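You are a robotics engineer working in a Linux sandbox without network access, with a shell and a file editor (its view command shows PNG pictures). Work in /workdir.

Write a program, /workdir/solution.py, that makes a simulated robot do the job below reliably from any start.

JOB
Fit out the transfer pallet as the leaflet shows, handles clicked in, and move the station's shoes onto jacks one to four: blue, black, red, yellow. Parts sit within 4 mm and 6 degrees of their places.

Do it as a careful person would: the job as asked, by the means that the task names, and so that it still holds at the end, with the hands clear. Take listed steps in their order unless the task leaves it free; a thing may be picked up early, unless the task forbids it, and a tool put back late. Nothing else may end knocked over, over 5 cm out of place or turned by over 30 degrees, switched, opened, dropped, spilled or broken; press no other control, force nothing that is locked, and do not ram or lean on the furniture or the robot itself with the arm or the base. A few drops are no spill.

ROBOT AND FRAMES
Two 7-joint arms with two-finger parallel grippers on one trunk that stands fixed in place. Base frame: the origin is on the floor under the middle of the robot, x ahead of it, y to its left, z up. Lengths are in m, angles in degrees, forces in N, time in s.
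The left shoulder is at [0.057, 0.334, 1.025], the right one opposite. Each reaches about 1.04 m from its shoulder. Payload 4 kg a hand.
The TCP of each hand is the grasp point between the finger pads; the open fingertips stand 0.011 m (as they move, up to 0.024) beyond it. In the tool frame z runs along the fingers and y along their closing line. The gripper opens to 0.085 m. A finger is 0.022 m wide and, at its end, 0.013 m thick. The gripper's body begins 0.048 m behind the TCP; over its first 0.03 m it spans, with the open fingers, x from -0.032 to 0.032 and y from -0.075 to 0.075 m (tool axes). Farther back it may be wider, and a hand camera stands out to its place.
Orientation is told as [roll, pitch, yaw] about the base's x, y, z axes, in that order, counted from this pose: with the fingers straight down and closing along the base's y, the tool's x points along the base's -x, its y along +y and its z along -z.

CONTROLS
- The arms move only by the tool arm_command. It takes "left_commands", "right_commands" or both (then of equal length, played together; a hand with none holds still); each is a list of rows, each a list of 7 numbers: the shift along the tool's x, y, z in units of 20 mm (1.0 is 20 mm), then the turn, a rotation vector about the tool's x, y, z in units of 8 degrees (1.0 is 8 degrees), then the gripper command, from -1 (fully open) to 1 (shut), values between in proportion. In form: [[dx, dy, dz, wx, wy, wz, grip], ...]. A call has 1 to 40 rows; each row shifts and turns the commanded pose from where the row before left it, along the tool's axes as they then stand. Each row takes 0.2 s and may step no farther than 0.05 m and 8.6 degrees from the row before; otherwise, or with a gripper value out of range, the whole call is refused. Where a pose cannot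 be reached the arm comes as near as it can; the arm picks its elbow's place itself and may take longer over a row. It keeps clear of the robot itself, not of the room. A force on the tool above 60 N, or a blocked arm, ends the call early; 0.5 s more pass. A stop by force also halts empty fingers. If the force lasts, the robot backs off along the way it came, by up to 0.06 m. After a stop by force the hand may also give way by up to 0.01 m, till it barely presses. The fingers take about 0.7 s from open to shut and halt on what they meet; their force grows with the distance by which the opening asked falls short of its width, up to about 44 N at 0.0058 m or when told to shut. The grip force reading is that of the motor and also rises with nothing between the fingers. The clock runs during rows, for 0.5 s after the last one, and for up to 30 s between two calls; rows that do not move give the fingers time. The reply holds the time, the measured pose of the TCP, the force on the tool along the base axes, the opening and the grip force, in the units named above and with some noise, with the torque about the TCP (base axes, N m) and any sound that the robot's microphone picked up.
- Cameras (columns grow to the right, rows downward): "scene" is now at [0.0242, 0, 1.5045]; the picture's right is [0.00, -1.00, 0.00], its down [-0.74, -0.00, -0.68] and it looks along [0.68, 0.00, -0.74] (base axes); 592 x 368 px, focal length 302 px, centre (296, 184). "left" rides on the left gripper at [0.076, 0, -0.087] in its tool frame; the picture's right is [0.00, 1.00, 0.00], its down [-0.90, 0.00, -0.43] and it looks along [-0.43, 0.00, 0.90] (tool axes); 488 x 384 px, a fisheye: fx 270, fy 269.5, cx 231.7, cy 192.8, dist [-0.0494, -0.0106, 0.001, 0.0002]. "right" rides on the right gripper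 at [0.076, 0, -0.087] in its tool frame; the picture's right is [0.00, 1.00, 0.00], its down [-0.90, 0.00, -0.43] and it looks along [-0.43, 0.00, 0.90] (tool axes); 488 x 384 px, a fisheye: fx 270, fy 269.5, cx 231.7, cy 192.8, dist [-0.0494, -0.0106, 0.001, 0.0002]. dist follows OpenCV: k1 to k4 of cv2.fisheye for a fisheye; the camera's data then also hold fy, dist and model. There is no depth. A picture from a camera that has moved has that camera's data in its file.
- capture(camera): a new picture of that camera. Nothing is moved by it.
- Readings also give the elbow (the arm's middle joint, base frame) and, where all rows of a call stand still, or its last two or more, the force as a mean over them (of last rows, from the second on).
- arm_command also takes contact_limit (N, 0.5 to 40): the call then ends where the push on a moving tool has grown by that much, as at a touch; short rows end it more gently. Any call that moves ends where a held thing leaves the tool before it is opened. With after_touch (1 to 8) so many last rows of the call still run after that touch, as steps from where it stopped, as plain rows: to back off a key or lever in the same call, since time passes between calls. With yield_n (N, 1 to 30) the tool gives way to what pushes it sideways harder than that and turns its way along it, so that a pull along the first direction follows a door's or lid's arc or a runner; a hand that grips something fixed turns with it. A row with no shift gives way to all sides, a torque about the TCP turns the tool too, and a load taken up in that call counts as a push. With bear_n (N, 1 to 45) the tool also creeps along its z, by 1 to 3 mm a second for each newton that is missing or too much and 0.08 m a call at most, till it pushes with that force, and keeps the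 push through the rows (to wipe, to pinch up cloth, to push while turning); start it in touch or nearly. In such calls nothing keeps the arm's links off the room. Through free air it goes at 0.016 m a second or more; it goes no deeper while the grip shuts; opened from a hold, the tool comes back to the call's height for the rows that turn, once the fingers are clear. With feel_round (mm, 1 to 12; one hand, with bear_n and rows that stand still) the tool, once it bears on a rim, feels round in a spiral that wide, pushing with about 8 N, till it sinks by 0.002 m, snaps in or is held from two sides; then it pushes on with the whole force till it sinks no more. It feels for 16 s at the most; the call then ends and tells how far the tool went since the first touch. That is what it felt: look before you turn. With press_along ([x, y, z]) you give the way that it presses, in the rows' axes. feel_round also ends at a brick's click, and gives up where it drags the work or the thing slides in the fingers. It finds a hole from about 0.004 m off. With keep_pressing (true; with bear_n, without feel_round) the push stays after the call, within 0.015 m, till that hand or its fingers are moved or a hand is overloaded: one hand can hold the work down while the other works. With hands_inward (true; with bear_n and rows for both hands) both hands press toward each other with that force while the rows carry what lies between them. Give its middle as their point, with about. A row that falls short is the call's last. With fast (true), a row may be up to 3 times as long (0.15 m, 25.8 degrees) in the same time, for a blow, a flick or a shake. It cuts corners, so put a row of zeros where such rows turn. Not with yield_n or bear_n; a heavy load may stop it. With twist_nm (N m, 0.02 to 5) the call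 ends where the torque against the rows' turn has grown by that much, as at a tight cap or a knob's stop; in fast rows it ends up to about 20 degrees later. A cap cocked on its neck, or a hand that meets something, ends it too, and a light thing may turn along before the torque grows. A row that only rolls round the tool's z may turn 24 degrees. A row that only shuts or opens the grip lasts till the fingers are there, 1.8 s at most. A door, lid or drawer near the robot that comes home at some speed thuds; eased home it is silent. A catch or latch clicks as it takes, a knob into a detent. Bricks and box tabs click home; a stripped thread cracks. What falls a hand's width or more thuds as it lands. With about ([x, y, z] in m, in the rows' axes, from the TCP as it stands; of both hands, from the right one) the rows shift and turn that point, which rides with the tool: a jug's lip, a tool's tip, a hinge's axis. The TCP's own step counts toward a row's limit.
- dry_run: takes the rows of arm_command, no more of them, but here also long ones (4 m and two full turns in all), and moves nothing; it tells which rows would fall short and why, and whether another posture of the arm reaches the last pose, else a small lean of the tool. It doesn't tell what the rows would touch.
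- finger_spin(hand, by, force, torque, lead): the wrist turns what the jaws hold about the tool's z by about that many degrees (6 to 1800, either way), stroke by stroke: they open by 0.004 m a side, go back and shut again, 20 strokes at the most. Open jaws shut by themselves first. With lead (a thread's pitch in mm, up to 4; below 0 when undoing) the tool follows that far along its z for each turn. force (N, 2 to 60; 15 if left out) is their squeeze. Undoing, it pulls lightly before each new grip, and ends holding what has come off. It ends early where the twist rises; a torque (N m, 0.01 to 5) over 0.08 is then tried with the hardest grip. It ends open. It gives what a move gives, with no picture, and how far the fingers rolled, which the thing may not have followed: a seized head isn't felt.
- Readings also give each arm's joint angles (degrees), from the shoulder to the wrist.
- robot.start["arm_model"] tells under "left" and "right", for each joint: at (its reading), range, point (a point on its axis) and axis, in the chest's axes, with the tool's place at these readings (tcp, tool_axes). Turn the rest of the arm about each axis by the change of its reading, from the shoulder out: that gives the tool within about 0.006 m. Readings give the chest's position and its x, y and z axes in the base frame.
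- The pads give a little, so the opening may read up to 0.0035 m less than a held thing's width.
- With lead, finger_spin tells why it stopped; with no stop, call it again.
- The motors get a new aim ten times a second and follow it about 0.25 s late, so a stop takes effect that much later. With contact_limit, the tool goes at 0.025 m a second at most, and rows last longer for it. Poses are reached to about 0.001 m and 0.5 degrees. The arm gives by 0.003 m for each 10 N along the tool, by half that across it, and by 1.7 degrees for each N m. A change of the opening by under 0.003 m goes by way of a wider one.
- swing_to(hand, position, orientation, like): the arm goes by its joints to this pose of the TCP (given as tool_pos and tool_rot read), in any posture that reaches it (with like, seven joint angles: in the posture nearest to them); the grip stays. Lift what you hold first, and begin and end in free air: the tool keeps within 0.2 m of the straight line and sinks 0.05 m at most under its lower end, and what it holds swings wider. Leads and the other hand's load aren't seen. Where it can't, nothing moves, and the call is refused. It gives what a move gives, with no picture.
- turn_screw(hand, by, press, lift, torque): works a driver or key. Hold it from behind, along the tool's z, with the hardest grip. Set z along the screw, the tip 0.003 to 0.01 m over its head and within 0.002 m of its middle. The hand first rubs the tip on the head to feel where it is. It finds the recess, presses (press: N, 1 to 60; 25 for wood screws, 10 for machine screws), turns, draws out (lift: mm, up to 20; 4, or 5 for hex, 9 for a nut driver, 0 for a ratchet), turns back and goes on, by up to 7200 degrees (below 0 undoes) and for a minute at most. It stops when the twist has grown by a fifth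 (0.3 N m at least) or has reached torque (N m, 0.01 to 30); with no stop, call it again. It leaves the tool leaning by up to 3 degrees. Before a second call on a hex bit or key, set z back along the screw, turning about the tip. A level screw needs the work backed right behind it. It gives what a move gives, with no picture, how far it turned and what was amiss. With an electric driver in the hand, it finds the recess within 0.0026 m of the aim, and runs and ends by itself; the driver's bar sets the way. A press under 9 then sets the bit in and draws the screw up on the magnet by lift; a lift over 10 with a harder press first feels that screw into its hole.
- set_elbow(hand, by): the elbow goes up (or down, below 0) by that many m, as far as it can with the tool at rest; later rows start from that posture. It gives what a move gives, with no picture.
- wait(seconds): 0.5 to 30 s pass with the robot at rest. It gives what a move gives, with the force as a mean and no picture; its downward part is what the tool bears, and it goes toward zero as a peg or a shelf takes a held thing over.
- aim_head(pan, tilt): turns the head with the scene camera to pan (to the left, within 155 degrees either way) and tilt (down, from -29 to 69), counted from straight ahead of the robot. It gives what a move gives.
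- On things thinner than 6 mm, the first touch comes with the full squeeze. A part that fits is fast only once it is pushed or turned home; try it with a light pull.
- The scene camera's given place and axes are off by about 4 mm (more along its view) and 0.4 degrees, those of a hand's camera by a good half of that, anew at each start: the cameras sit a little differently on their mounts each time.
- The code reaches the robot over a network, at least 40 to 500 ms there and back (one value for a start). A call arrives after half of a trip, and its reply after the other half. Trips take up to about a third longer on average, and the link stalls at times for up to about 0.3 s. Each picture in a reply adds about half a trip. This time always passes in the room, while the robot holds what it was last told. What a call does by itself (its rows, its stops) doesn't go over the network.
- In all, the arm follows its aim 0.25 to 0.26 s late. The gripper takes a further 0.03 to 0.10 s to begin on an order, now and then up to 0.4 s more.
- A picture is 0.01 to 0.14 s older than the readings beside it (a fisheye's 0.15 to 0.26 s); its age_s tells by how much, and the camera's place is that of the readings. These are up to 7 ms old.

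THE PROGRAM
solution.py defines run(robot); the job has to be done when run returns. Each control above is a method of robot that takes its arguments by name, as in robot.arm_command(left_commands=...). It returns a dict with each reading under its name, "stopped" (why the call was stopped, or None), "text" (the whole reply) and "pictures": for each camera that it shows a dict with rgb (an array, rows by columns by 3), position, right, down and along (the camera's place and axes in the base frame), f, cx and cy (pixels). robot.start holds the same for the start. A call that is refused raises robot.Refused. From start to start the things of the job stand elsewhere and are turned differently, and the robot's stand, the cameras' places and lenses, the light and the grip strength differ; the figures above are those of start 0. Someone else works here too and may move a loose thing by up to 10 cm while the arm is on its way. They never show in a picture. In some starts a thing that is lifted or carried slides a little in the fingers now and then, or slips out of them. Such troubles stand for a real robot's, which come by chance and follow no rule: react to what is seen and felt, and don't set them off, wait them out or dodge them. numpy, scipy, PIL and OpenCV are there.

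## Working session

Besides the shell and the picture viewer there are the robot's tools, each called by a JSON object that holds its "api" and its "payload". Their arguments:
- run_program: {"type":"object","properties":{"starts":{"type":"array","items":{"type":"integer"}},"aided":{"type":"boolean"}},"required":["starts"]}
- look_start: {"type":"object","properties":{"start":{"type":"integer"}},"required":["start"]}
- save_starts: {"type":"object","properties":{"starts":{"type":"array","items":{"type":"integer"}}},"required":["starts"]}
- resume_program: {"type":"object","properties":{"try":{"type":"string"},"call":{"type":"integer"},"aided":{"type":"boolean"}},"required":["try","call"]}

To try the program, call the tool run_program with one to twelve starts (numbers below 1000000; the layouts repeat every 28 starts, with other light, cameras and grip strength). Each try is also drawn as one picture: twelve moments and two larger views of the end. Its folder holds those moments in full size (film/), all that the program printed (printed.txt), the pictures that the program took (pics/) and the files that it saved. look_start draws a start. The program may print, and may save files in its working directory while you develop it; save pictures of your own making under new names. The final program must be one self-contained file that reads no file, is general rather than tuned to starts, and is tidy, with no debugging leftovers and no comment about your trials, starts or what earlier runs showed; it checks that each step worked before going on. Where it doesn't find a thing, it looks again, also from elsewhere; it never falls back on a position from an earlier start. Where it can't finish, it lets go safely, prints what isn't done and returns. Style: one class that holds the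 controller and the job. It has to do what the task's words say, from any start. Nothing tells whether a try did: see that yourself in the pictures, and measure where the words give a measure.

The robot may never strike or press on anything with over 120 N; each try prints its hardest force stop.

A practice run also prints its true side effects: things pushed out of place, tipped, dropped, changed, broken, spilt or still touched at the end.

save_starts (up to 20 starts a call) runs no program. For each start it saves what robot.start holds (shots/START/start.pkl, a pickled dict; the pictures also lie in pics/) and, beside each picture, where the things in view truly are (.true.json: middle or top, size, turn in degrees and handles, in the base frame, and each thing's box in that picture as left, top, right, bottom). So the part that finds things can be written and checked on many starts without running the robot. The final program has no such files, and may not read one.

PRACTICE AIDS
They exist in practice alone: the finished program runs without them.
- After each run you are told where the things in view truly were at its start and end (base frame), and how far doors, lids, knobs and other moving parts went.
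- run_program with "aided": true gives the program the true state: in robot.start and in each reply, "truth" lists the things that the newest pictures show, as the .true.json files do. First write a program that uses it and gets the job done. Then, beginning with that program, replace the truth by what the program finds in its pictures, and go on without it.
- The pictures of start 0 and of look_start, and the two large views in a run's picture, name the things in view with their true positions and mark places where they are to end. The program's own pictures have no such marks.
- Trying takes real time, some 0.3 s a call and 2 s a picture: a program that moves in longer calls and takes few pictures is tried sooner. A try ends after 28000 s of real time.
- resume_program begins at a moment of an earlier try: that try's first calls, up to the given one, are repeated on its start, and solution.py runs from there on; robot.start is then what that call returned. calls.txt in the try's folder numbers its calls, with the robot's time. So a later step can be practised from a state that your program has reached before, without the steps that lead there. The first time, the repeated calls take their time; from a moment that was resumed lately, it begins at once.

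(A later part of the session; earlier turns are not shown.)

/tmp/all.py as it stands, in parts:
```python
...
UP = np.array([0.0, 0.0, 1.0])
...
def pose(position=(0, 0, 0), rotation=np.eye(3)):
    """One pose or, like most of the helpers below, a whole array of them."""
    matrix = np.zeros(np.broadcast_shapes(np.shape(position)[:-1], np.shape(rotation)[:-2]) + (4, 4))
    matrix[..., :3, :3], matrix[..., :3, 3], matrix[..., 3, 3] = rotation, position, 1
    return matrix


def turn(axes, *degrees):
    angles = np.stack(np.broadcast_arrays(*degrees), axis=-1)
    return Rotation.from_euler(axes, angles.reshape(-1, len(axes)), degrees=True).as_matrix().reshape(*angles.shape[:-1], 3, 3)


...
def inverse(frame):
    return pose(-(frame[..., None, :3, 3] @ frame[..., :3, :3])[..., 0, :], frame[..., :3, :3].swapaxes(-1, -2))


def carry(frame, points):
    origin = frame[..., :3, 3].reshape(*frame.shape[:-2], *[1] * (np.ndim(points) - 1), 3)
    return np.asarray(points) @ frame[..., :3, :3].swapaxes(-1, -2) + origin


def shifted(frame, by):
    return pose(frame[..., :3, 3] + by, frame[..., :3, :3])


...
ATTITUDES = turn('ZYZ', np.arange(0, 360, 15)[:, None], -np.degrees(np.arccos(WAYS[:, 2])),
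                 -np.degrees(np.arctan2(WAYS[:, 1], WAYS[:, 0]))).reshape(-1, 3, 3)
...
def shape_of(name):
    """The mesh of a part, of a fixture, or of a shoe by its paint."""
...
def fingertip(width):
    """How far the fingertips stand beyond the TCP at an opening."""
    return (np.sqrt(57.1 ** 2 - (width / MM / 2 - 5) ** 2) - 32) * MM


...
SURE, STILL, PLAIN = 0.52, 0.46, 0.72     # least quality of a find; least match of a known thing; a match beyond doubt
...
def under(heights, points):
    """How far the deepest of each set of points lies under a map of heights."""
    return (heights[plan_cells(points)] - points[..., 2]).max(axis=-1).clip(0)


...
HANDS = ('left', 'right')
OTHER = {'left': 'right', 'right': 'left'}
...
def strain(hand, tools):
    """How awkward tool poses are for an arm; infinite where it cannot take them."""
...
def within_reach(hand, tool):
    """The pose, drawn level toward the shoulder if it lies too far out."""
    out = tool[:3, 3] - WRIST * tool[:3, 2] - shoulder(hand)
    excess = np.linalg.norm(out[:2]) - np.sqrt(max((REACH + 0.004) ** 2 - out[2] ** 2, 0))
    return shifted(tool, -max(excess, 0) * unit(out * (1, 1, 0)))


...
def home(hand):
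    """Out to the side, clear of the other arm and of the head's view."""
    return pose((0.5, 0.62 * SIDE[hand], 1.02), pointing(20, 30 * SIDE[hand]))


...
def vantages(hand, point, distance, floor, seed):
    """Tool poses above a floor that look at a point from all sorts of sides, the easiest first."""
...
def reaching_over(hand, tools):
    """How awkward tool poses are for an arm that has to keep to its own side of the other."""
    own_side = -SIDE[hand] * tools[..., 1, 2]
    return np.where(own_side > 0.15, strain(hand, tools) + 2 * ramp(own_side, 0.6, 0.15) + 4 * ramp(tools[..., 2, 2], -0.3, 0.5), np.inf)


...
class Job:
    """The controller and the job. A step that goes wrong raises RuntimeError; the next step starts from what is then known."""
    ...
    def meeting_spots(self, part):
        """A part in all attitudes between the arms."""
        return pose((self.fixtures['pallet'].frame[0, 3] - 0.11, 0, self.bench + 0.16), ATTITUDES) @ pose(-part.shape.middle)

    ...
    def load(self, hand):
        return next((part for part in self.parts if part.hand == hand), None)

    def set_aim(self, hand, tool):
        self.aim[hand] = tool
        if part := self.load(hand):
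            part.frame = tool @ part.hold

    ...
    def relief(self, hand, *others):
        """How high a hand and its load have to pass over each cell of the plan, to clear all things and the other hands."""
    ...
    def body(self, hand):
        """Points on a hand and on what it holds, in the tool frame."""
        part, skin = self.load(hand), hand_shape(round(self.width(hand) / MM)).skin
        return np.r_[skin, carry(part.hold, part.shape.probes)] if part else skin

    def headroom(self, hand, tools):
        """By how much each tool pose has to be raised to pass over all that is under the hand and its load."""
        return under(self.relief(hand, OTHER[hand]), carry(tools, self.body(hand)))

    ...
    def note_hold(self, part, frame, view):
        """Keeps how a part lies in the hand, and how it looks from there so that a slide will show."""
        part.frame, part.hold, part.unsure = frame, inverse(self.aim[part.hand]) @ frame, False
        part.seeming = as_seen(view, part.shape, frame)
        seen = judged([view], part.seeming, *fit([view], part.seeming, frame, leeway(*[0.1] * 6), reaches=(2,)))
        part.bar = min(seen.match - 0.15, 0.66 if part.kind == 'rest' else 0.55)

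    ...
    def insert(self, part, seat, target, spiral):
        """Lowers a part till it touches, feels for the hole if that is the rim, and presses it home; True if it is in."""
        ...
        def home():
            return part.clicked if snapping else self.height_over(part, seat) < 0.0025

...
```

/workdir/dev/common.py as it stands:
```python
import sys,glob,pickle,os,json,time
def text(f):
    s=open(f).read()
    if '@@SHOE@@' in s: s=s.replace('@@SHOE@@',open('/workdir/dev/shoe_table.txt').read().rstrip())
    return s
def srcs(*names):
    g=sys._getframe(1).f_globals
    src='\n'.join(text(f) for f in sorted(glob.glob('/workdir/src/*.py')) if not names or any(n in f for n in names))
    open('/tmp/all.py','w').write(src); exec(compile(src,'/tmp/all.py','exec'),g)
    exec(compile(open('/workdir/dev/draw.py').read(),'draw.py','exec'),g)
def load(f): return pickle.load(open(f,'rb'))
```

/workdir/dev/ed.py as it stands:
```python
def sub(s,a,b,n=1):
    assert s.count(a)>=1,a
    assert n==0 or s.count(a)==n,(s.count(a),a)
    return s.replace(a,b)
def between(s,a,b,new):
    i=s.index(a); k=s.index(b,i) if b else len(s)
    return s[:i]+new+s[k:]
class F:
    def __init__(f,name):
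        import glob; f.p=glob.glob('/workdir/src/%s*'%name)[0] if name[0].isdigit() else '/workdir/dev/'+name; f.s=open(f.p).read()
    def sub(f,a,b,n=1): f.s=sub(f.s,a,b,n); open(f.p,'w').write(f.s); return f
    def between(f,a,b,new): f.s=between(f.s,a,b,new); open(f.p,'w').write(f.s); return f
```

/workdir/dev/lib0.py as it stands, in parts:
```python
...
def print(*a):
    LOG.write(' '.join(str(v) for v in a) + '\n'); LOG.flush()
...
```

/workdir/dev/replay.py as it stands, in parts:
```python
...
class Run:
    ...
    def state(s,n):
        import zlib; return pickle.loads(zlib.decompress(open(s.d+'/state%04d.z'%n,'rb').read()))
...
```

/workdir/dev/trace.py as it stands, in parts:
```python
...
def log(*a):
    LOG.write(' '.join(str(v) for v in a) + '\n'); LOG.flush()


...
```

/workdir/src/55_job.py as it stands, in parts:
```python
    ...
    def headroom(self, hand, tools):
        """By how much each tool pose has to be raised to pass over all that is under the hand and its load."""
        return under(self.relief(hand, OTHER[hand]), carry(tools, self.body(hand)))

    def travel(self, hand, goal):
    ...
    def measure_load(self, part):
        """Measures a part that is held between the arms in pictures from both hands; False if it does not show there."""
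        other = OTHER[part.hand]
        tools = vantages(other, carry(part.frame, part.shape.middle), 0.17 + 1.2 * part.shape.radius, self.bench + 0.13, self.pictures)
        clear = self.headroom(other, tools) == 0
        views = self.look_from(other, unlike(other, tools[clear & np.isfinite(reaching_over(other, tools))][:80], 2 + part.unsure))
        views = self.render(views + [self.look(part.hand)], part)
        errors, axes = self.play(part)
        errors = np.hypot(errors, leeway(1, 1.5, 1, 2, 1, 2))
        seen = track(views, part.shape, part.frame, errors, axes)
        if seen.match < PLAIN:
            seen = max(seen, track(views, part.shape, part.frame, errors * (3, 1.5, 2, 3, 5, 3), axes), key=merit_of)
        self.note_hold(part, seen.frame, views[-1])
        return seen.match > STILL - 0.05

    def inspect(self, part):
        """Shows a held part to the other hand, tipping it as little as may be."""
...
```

```bash
cd /workdir/dev; python3 - <<'E'
from ed import F
f=F('55')
f.sub('''        """By how much each tool pose has to be raised to pass over all that is under the hand and its load."""
        return under(self.relief(hand, OTHER[hand]), carry(tools, self.body(hand)))
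''','''        """By how much each tool pose has to be raised to pass over all that is under the hand and its load,
        which may hang any way about the pads once it has slid."""
        points, part = self.body(hand), self.load(hand)
        if part and part.unsure:
            pads = pose((0, 0, fingertip(part.width) - 0.01))
            swings = pads @ pose(rotation=turn('y', range(0, 360, 20))) @ inverse(pads)
            points = np.concatenate([points, *carry(swings @ part.hold, part.shape.probes)])
        return under(self.relief(hand, OTHER[hand]), carry(tools, points))
''')
f.sub('''        self.note_hold(part, seen.frame, views[-1])
        return seen.match > STILL - 0.05
''','''        self.note_hold(part, seen.frame, views[-1])
        part.unsure = seen.match < STILL - 0.05
        return not part.unsure
''')
E
sed -n 200,240p trace.py; cat > t73.py <<'E'
import sys; sys.path.insert(0,'/workdir/dev')
from replay import *
import re
def job_of(r,n):
    st=r.state(n); j=Job.__new__(Job)
    j.__dict__.update({k:v for k,v in st.items() if k not in('parts','fixtures','n')})
    j.inland=st['inland'].astype(np.float32)
    j.parts=[SimpleNamespace(**p,shape=shape_of(p['name'])) for p in st['parts']]
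    j.fixtures={k:SimpleNamespace(**f,shape=shape_of(k)) for k,f in st['fixtures'].items()}
    w={h:(j.load(h).width if j.load(h) else 0.085) for h in HANDS}
    j.reply={h+'_gripper_width':w[h] for h in HANDS}
    return j
if __name__=='__main__':
  for d in sorted(glob.glob('/workdir/runs/02[58]_*')+glob.glob('/workdir/runs/030_*')):
    if not os.path.exists(d+'/log.txt'): continue
    r=Run(d)
    for m in re.finditer(r'#(\d+) t\d+ inspect (\w+)',open(d+'/log.txt').read()):
        try: j=job_of(r,int(m.group(1)))
        except FileNotFoundError: continue
        part=[p for p in j.parts if p.hand][0]; hand=part.hand; other=OTHER[hand]; j.aim[other]=home(other); start=j.aim[hand]
        out=[]
        for unsure in (False,True):
            part.unsure=unsure; j.set_aim(hand,start)
            rise=j.headroom(hand,start)
            tools=j.meeting_spots(part)@inverse(part.hold)
            tool=tools[(reaching_over(hand,tools)-10*ATTITUDES[:,2]@part.frame[2,:3]).argmin()]
            up=j.headroom(hand,tool); goal=within_reach(hand,shifted(tool,UP*up)); j.set_aim(hand,goal)
            T=vantages(other,carry(part.frame,part.shape.middle),0.17+1.2*part.shape.radius,j.bench+0.13,5)
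            ok=(j.headroom(other,T)==0)&np.isfinite(reaching_over(other,T))
            out.append('rise %3.0f up %3.0f z %4.0f str %.1f views %d'%(rise*1000,up*1000,goal[2,3]*1000,strain(hand,goal),ok.sum()))
        print(os.path.basename(d),m.group(1),m.group(2),' | '.join(out))
E
python3 t73.py 2>&1 | cut -c1-150
```

```text
wrap('push', lambda s, p, plan: '%s %s cost %.1f at %s %s %s' % (p.name, vec(plan.way * 1000, 0), plan.cost, vec(carry(plan.tool, (0, 0, 0.025)) * 1000, 0), plan.hand, tooldesc(plan.hand, plan.tool)))
wrap('attach', None, lambda s, r, hand, p, g: 'grip force %s width %.1f bar %.2f' % (s.reply[hand + '_grasp_force'], s.width(hand) * 1000, p.bar), 2)
refit0 = Job.refit


def refit(s, views, name, errors):
    before = s.fixtures[name].frame
    r = refit0(s, views, name, errors)
    log('    refit', name, r, delta(before, s.fixtures[name].frame))
    return r


Job.refit = refit


def verdict(j):
    if not j.robot.truth:
        return
    T = j.robot.capture(camera='scene')['truth']
    y0 = round(j.fixtures['pallet'].frame[1, 3] / 0.05 - 0.1) * 0.05 + 0.005
    out = []
    for name, place in PLACES:
        mid = np.array([0.76, y0, 0.764]) + carry(place, shape_of(name).middle)
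        own = [t for t in T if kind_of(name) in t['name']]
        if own:
            t = min(own, key=lambda t: np.linalg.norm(mid - t['centre']))
            d, yaw = np.linalg.norm(mid - t['centre']) * 1000, t['yaw'] % 90
            out.append('%s %.0f/%.0f/%s%s' % (name[:3], d, min(yaw, 90 - yaw), t['tilt'], '!' * bool(d > 4 or min(yaw, 90 - yaw) > 5 or t['tilt'] > 5)))
    log('VERDICT', ' '.join(out))


def run(robot):
    global JOB, RESUME, START
    if STATES:
        small = cv2.resize(robot.start['pictures']['scene']['rgb'], (12, 8), interpolation=cv2.INTER_AREA).astype(float)
        _, START, RESUME = min(STATES, key=lambda s: np.abs(small - s[0]).sum())
    proxy = Proxy(robot)
    if 'left_tool_pos' not in robot.start:
        proxy.start = proxy.wait(seconds=0.5)
    JOB = j = Job(proxy)
    if RESUME:
025_start211 460 red rise   0 up   0 z  942 str 0.4 views 154 | rise  94 up  93 z 1036 str 0.3 views 145
025_start212 398 red rise   9 up   0 z  930 str 0.4 views 114 | rise 104 up 100 z 1030 str 0.3 views 116
025_start214 383 blue rise   5 up   0 z  937 str 0.3 views 108 | rise  65 up  59 z  996 str 0.2 views 119
025_start215 453 red rise   0 up   2 z  931 str 0.5 views 196 | rise  51 up  84 z 1014 str 0.4 views 182
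025_start215 548 yellow rise  28 up   0 z  944 str 0.2 views 126 | rise  73 up   0 z  944 str 0.2 views 126
025_start215 572 yellow rise  11 up   0 z  951 str 0.1 views 199 | rise  84 up   1 z  952 str 0.1 views 199
025_start216 308 post rise   5 up   0 z  929 str 0.2 views 127 | rise   6 up   0 z  929 str 0.2 views 127
025_start217 549 black rise   0 up  18 z  942 str 0.2 views 186 | rise  96 up  62 z  987 str 0.1 views 183
025_start217 943 handle rise  14 up   0 z  929 str 0.0 views 87 | rise  38 up   0 z  929 str 0.0 views 87
025_start220 394 red rise   0 up   0 z  935 str 0.5 views 173 | rise  94 up 109 z 1044 str 0.4 views 159
028_start222 268 rest rise   6 up   0 z  948 str 0.3 views 157 | rise  66 up  28 z  976 str 0.4 views 155
028_start222 379 blue rise   3 up  32 z  969 str 0.2 views 106 | rise  65 up  83 z 1020 str 0.2 views 109
028_start222 478 red rise   0 up   9 z  925 str 0.2 views 197 | rise 116 up  91 z 1008 str 0.1 views 184
028_start224 249 rest rise   5 up   0 z  947 str 0.4 views 94 | rise   5 up   0 z  947 str 0.4 views 94
028_start224 266 rest rise   7 up   0 z  947 str 0.4 views 94 | rise   7 up   0 z  947 str 0.4 views 94
028_start224 284 rest rise   5 up   0 z  946 str 0.4 views 96 | rise   5 up   0 z  946 str 0.4 views 96
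028_start225 358 blue rise  30 up   0 z  956 str 0.3 views 101 | rise  76 up  42 z  998 str 0.3 views 109
028_start225 421 yellow rise  30 up   5 z  929 str 0.5 views 174 | rise 101 up  95 z 1020 str 0.4 views 165
028_start225 515 blue rise  18 up  21 z  974 str 0.0 views 188 | rise  78 up  21 z  974 str 0.0 views 188
028_start229 579 blue rise   0 up  50 z 1006 str 0.0 views 203 | rise  77 up  84 z 1040 str 0.0 views 193
028_start229 639 blue rise  10 up  24 z  967 str 0.2 views 163 | rise  70 up  61 z 1004 str 0.2 views 168
028_start229 706 blue rise   1 up  18 z  930 str 0.2 views 216 | rise  14 up 108 z 1020 str 0.5 views 186
028_start229 777 red rise   0 up  42 z  976 str 0.2 views 167 | rise  71 up  59 z  993 str 0.2 views 169
028_start230 347 rest rise   9 up   0 z  941 str 0.2 views 158 | rise   9 up   0 z  941 str 0.2 views 158
028_start230 571 red rise   0 up  24 z  940 str 0.4 views 216 | rise  91 up  59 z  975 str 0.5 views 208
028_start230 622 red rise  27 up   0 z  952 str 0.1 views 148 | rise  88 up  13 z  965 str 0.1 views 149
030_start242 110 handle rise  37 up  11 z  938 str 0.2 views 220 | rise  37 up  14 z  941 str 0.2 views 221
030_start242 162 handle rise  56 up   0 z  927 str 0.2 views 226 | rise  56 up  26 z  952 str 0.2 views 225
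030_start243 442 blue rise  17 up  23 z  969 str 0.2 views 155 | rise  68 up  57 z 1003 str 0.2 views 163
030_start243 524 blue rise   4 up  26 z  975 str 0.1 views 146 | rise  57 up  55 z 1004 str 0.1 views 151
030_start243 565 blue rise   0 up  10 z  934 str 0.2 views 220 | rise  56 up 106 z 1030 str 0.3 views 186
030_start243 633 blue rise   0 up  29 z  965 str 0.3 views 192 | rise  55 up  84 z 1019 str 0.3 views 182
030_start243 679 blue rise   7 up  33 z  969 str 0.1 views 196 | rise  72 up  74 z 1011 str 0.1 views 191
030_start243 781 red rise   0 up  22 z  951 str 0.2 views 203 | rise   0 up  38 z  966 str 0.2 views 204
030_start243 822 red rise   0 up  26 z  903 str 0.3 views 219 | rise  80 up  83 z  960 str 0.4 views 198
030_start244 434 red rise   2 up  40 z  978 str 0.3 views 118 | rise  61 up  88 z 1025 str 0.3 views 120
030_start246 607 rest rise   4 up   0 z  924 str 0.2 views 105 | rise 103 up   6 z  929 str 0.2 views 104
030_start247 471 red rise   0 up  20 z  955 str 0.4 views 165 | rise  45 up  76 z 1011 str 0.4 views 159
030_start247 515 red rise  29 up  11 z  960 str 0.4 views 103 | rise 118 up  39 z  987 str 0.4 views 105
030_start247 555 red rise   0 up  29 z  977 str 0.1 views 210 | rise  18 up  51 z 1000 str 0.1 views 206
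030_start247 623 red rise   0 up   1 z  926 str 0.3 views 203 | rise  57 up  37 z  962 str 0.2 views 200
030_start247 688 red rise   9 up   0 z  942 str 0.1 views 152 | rise  68 up  30 z  973 str 0.1 views 158
030_start247 737 red rise   5 up   0 z  935 str 0.1 views 216 | rise  61 up  33 z  968 str 0.2 views 213
030_start248 392 red rise   0 up   5 z  933 str 0.2 views 208 | rise  86 up  16 z  944 str 0.2 views 206
```

```bash
cd /workdir && ls -la . src dev | head -100 && wc -l src/* && cat dev/build.py
```

```text
.:
total 172
drwxr-xr-x   9 agent agent   4096 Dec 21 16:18 .
drwxr-xr-x  22 root  root    4096 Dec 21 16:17 ..
drwxr-xr-x  10 agent agent   4096 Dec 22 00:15 dev
drwxr-xr-x   2 agent agent   4096 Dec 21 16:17 pics
drwxr-xr-x 106 agent agent   4096 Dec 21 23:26 runs
drwxr-xr-x  32 agent agent   4096 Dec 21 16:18 shots
-rw-r--r--   1 agent agent 136805 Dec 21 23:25 solution.py
drwxr-xr-x   2 agent agent   4096 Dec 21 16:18 src
drwxr-xr-x   3 agent agent   4096 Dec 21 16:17 start0
drwxr-xr-x   2 agent agent   4096 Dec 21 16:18 view

dev:
total 14772
drwxr-xr-x 10 agent agent     4096 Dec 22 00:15 .
drwxr-xr-x  9 agent agent     4096 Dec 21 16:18 ..
-rw-r--r--  1 agent agent     1125 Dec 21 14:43 build.py
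-rw-r--r--  1 agent agent      554 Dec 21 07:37 common.py
-rw-r--r--  1 agent agent     2069 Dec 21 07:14 draw.py
-rw-r--r--  1 agent agent     3203 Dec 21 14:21 e1.py
-rw-r--r--  1 agent agent     1360 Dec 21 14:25 e2.py
-rw-r--r--  1 agent agent    15397 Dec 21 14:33 e3.py
-rw-r--r--  1 agent agent     1617 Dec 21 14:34 e4.py
-rw-r--r--  1 agent agent      557 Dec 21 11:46 ed.py
-rw-r--r--  1 agent agent     2402 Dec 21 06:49 fitshoe.py
-rw-r--r--  1 agent agent      952 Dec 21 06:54 fitshoe2.py
-rw-r--r--  1 agent agent     2848 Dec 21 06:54 fitshoe3.py
-rw-r--r--  1 agent agent      209 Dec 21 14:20 g0.py
-rw-r--r--  1 agent agent      655 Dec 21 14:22 g1.py
-rw-r--r--  1 agent agent     1585 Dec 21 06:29 geo.py
-rw-r--r--  1 agent agent     1978 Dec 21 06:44 hull.py
-rw-r--r--  1 agent agent 11907282 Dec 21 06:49 hullviews.pkl
-rw-r--r--  1 agent agent      898 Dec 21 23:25 lean.py
-rw-r--r--  1 agent agent     3866 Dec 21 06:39 lib0.py
-rw-r--r--  1 agent agent      278 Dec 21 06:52 mount0_left.pkl
-rw-r--r--  1 agent agent      278 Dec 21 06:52 mount0_right.pkl
-rwxr-xr-x  1 agent agent      429 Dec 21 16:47 ov.sh
-rw-r--r--  1 agent agent      400 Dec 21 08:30 regr.py
-rw-r--r--  1 agent agent     2968 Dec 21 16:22 replay.py
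-rw-r--r--  1 agent agent     2893 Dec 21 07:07 s1.py
-rwxr-xr-x  1 agent agent      365 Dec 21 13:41 sh.sh
-rw-r--r--  1 agent agent     1719 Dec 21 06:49 shoe0.py
-rw-r--r--  1 agent agent     2235 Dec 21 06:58 shoe_table.txt
-rw-r--r--  1 agent agent     1848 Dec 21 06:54 shoe_table0.txt
-rw-r--r--  1 agent agent      794 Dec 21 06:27 show.py
-rw-r--r--  1 agent agent   123528 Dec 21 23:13 solution_029.py
drwxr-xr-x  2 agent agent     4096 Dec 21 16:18 src_016
drwxr-xr-x  2 agent agent     4096 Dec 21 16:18 src_018
drwxr-xr-x  2 agent agent     4096 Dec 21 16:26 src_020
drwxr-xr-x  2 agent agent     4096 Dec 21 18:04 src_022
drwxr-xr-x  2 agent agent     4096 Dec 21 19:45 src_023
drwxr-xr-x  2 agent agent     4096 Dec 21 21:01 src_025
drwxr-xr-x  2 agent agent     4096 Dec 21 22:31 src_028
drwxr-xr-x  2 agent agent     4096 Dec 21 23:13 src_029
-rw-r--r--  1 agent agent      624 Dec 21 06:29 t1.py
-rw-r--r--  1 agent agent      834 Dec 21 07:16 t10.py
-rw-r--r--  1 agent agent      223 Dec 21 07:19 t11.py
-rw-r--r--  1 agent agent      705 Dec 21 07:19 t12.py
-rw-r--r--  1 agent agent     1170 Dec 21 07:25 t13.py
-rw-r--r--  1 agent agent     1236 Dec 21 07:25 t14.py
-rw-r--r--  1 agent agent      472 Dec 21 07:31 t15.py
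-rw-r--r--  1 agent agent     3167 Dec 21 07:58 t16.py
-rw-r--r--  1 agent agent      637 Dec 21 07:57 t17.py
-rw-r--r--  1 agent agent     2211 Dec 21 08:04 t18.py
-rw-r--r--  1 agent agent      494 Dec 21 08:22 t19.py
-rw-r--r--  1 agent agent     3395 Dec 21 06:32 t2.py
-rw-r--r--  1 agent agent      622 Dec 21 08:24 t20.py
-rw-r--r--  1 agent agent      710 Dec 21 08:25 t21.py
-rw-r--r--  1 agent agent     1147 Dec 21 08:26 t22.py
-rw-r--r--  1 agent agent     2305 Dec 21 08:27 t23.py
-rw-r--r--  1 agent agent     2111 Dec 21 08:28 t24.py
-rw-r--r--  1 agent agent      657 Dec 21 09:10 t25.py
-rw-r--r--  1 agent agent     2103 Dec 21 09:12 t26.py
-rw-r--r--  1 agent agent     1765 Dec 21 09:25 t27.py
-rw-r--r--  1 agent agent      731 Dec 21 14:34 t28.py
-rw-r--r--  1 agent agent      731 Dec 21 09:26 t29.py
-rw-r--r--  1 agent agent      732 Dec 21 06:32 t3.py
-rw-r--r--  1 agent agent      900 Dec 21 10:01 t30.py
-rw-r--r--  1 agent agent      700 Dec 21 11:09 t31.py
-rw-r--r--  1 agent agent      847 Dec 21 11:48 t32.py
-rw-r--r--  1 agent agent      398 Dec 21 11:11 t33.py
-rw-r--r--  1 agent agent      925 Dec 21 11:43 t34.py
-rw-r--r--  1 agent agent     1163 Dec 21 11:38 t35.py
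-rw-r--r--  1 agent agent      530 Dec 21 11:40 t36.py
-rw-r--r--  1 agent agent      237 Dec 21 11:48 t37.py
-rw-r--r--  1 agent agent       68 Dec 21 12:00 t38.py
-rw-r--r--  1 agent agent      978 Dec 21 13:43 t39.py
-rw-r--r--  1 agent agent      894 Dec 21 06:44 t4.py
-rw-r--r--  1 agent agent     1101 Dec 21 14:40 t40.py
-rw-r--r--  1 agent agent      972 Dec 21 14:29 t41.py
-rw-r--r--  1 agent agent      776 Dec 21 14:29 t42.py
-rw-r--r--  1 agent agent      818 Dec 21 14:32 t43.py
-rw-r--r--  1 agent agent      233 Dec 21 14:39 t44.py
-rw-r--r--  1 agent agent     1057 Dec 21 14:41 t45.py
-rw-r--r--  1 agent agent     1108 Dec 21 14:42 t46.py
-rw-r--r--  1 agent agent      473 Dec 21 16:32 t47.py
-rw-r--r--  1 agent agent     2099 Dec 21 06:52 t5.py
-rw-r--r--  1 agent agent      567 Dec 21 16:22 t50.py
-rw-r--r--  1 agent agent      359 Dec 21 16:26 t51.py
   203 src/10_geometry.py
   143 src/20_models.py
   291 src/30_vision.py
   163 src/35_find.py
   110 src/40_arm.py
   165 src/45_grips.py
   376 src/50_job.py
   698 src/55_job.py
  2149 total
"""build.py            final file
build.py trace [resume=runs/X/stateNNNN.z] [stop=N]"""
import sys,glob,base64; sys.path.insert(0,'/workdir/dev')
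from common import text
src='\n'.join(text(f) for f in sorted(glob.glob('/workdir/src/*.py')))
for a in sys.argv[1:]:
    if a.startswith('resume='): src=src.replace('RESUME = None','RESUME = %r'%base64.b64encode(open(a[7:],'rb').read()).decode())
    elif a.startswith('states='):
        import cv2,os
        S=[(cv2.resize(cv2.imread(os.path.dirname(f)+'/pics/000_scene.png')[...,::-1],(12,8),interpolation=cv2.INTER_AREA).tolist(),int(os.path.dirname(f).split('start')[1]),base64.b64encode(open(f,'rb').read()).decode())
           for k in a[7:].split(',') for f in [sorted(glob.glob('/workdir/runs/%s/state*.z'%k))[0]]]
        src=src.replace('STATES = None','STATES = %r'%S)
    elif a.startswith('drop='): src=src.replace('DROP = 0','DROP = '+a[5:])
    elif a.startswith('stop='): src=src.replace('STOP_AFTER = None','STOP_AFTER = '+a[5:])
    else: src+='\n'+text('/workdir/dev/%s.py'%a)
compile(src,'solution.py','exec')
open('/workdir/solution.py','w').write(src)
```

```bash
cd /workdir && diff -r dev/src_029 src
```

```text
diff -r dev/src_029/50_job.py src/50_job.py
117c117
<                      and sits(part, self.on_pallet(place), 0.003 if name in SHOE_ORDER else 0.004)
---
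>                      and sits(part, self.on_pallet(place), 0.004 if name in ('handle', 'post') else 0.003)
147c147
<         """Loose parts that a part would meet on its way down into a pose."""
---
>         """Loose parts and shoes that a part would meet on its way down into a pose."""
149c149
<         return [other for other in self.loose_parts() if other is not part
---
>         return [other for other in self.things(*self.fixtures.values(), part) if (other.kind == 'shoe' or not self.is_placed(other))
153c153
<         """Loose parts that lie where this one is to go, or else shoes that leave the hands no room there."""
---
>         """Parts that lie where this one is to go, or else shoes that leave the hands no room there."""
155c155
<         loose = self.covering(part, seat)
---
>         over = self.covering(part, seat)
157c157
<         return loose or (shoes if shoes and np.isinf(self.leaving(part, self.goals(part, place), self.obstacles(part))).all() else [])
---
>         return over or (shoes if shoes and np.isinf(self.leaving(part, self.goals(part, place), self.obstacles(part))).all() else [])
diff -r dev/src_029/55_job.py src/55_job.py
87,88c87,94
<         """By how much each tool pose has to be raised to pass over all that is under the hand and its load."""
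<         return under(self.relief(hand, OTHER[hand]), carry(tools, self.body(hand)))
---
>         """By how much each tool pose has to be raised to pass over all that is under the hand and its load,
>         which may hang any way about the pads once it has slid."""
>         points, part = self.body(hand), self.load(hand)
>         if part and part.unsure:
>             pads = pose((0, 0, fingertip(part.width) - 0.01))
>             swings = pads @ pose(rotation=turn('y', range(0, 360, 20))) @ inverse(pads)
>             points = np.concatenate([points, *carry(swings @ part.hold, part.shape.probes)])
>         return under(self.relief(hand, OTHER[hand]), carry(tools, points))
172c178,179
<     def look_round(self, hand, point, count=3):
---
>     def look_round(self, hand, point, count=4, ahead=-1.0):
>         """Pictures of a point from several sides; ahead is the least part of the line of sight that lies along x."""
174c181,182
<         return self.look_from(hand, unlike(hand, vantages(hand, point, 0.24, self.bench + 0.15, self.pictures)[:130], count))
---
>         tools = vantages(hand, point, 0.24, self.bench + 0.15, self.pictures)
>         return self.look_from(hand, unlike(hand, tools[(tools @ CAMERA)[:, 0, 2] > ahead][:130], count))
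195c203
<             views += self.look_round(hand, carry(pallet.frame, (0, 0.07 * SIDE[hand] + 0.07, 0)), 4)
---
>             views += self.look_round(hand, carry(pallet.frame, (0, 0.07 * SIDE[hand] + 0.07, 0)))
340c348
<             views = self.look_round('left' if point[1] > 0.03 else 'right', point, 4) + [self.look('scene')]
---
>             views = self.look_round('left' if point[1] > 0.03 else 'right', point) + [self.look('scene')]
348,349c356,358
<         """A last look at the pallet from several sides."""
<         views = self.look_round('right', self.on_pallet(pose((0, 0, 0.04)))[:3, 3], 4)
---
>         """A last look at the pallet from several sides, and under the toes, where a shoe may keep its rest leaning."""
>         middle, front = carry(self.fixtures['pallet'].frame, [(0, 0, 0.04), (REST_X * MM, 0, 0.04)])
>         views = self.look_round('right', middle) + self.look_round('right', front, 3, ahead=0.75)
351a361,364
>         for rest in [part for part in self.parts if part.kind == 'rest' and self.is_placed(part)]:
>             seen = judged(views, rest.shape, *fit(self.render(views, rest), rest.shape, rest.frame, leeway(0.7, 0.7, 0.01, 4, 4, 1), rest.frame))
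>             if seen.match > STILL and not sits(rest, seen.frame, 0.003):
>                 rest.frame = seen.frame
484c497,498
<         return seen.match > STILL - 0.05
---
>         part.unsure = seen.match < STILL - 0.05
>         return not part.unsure
```

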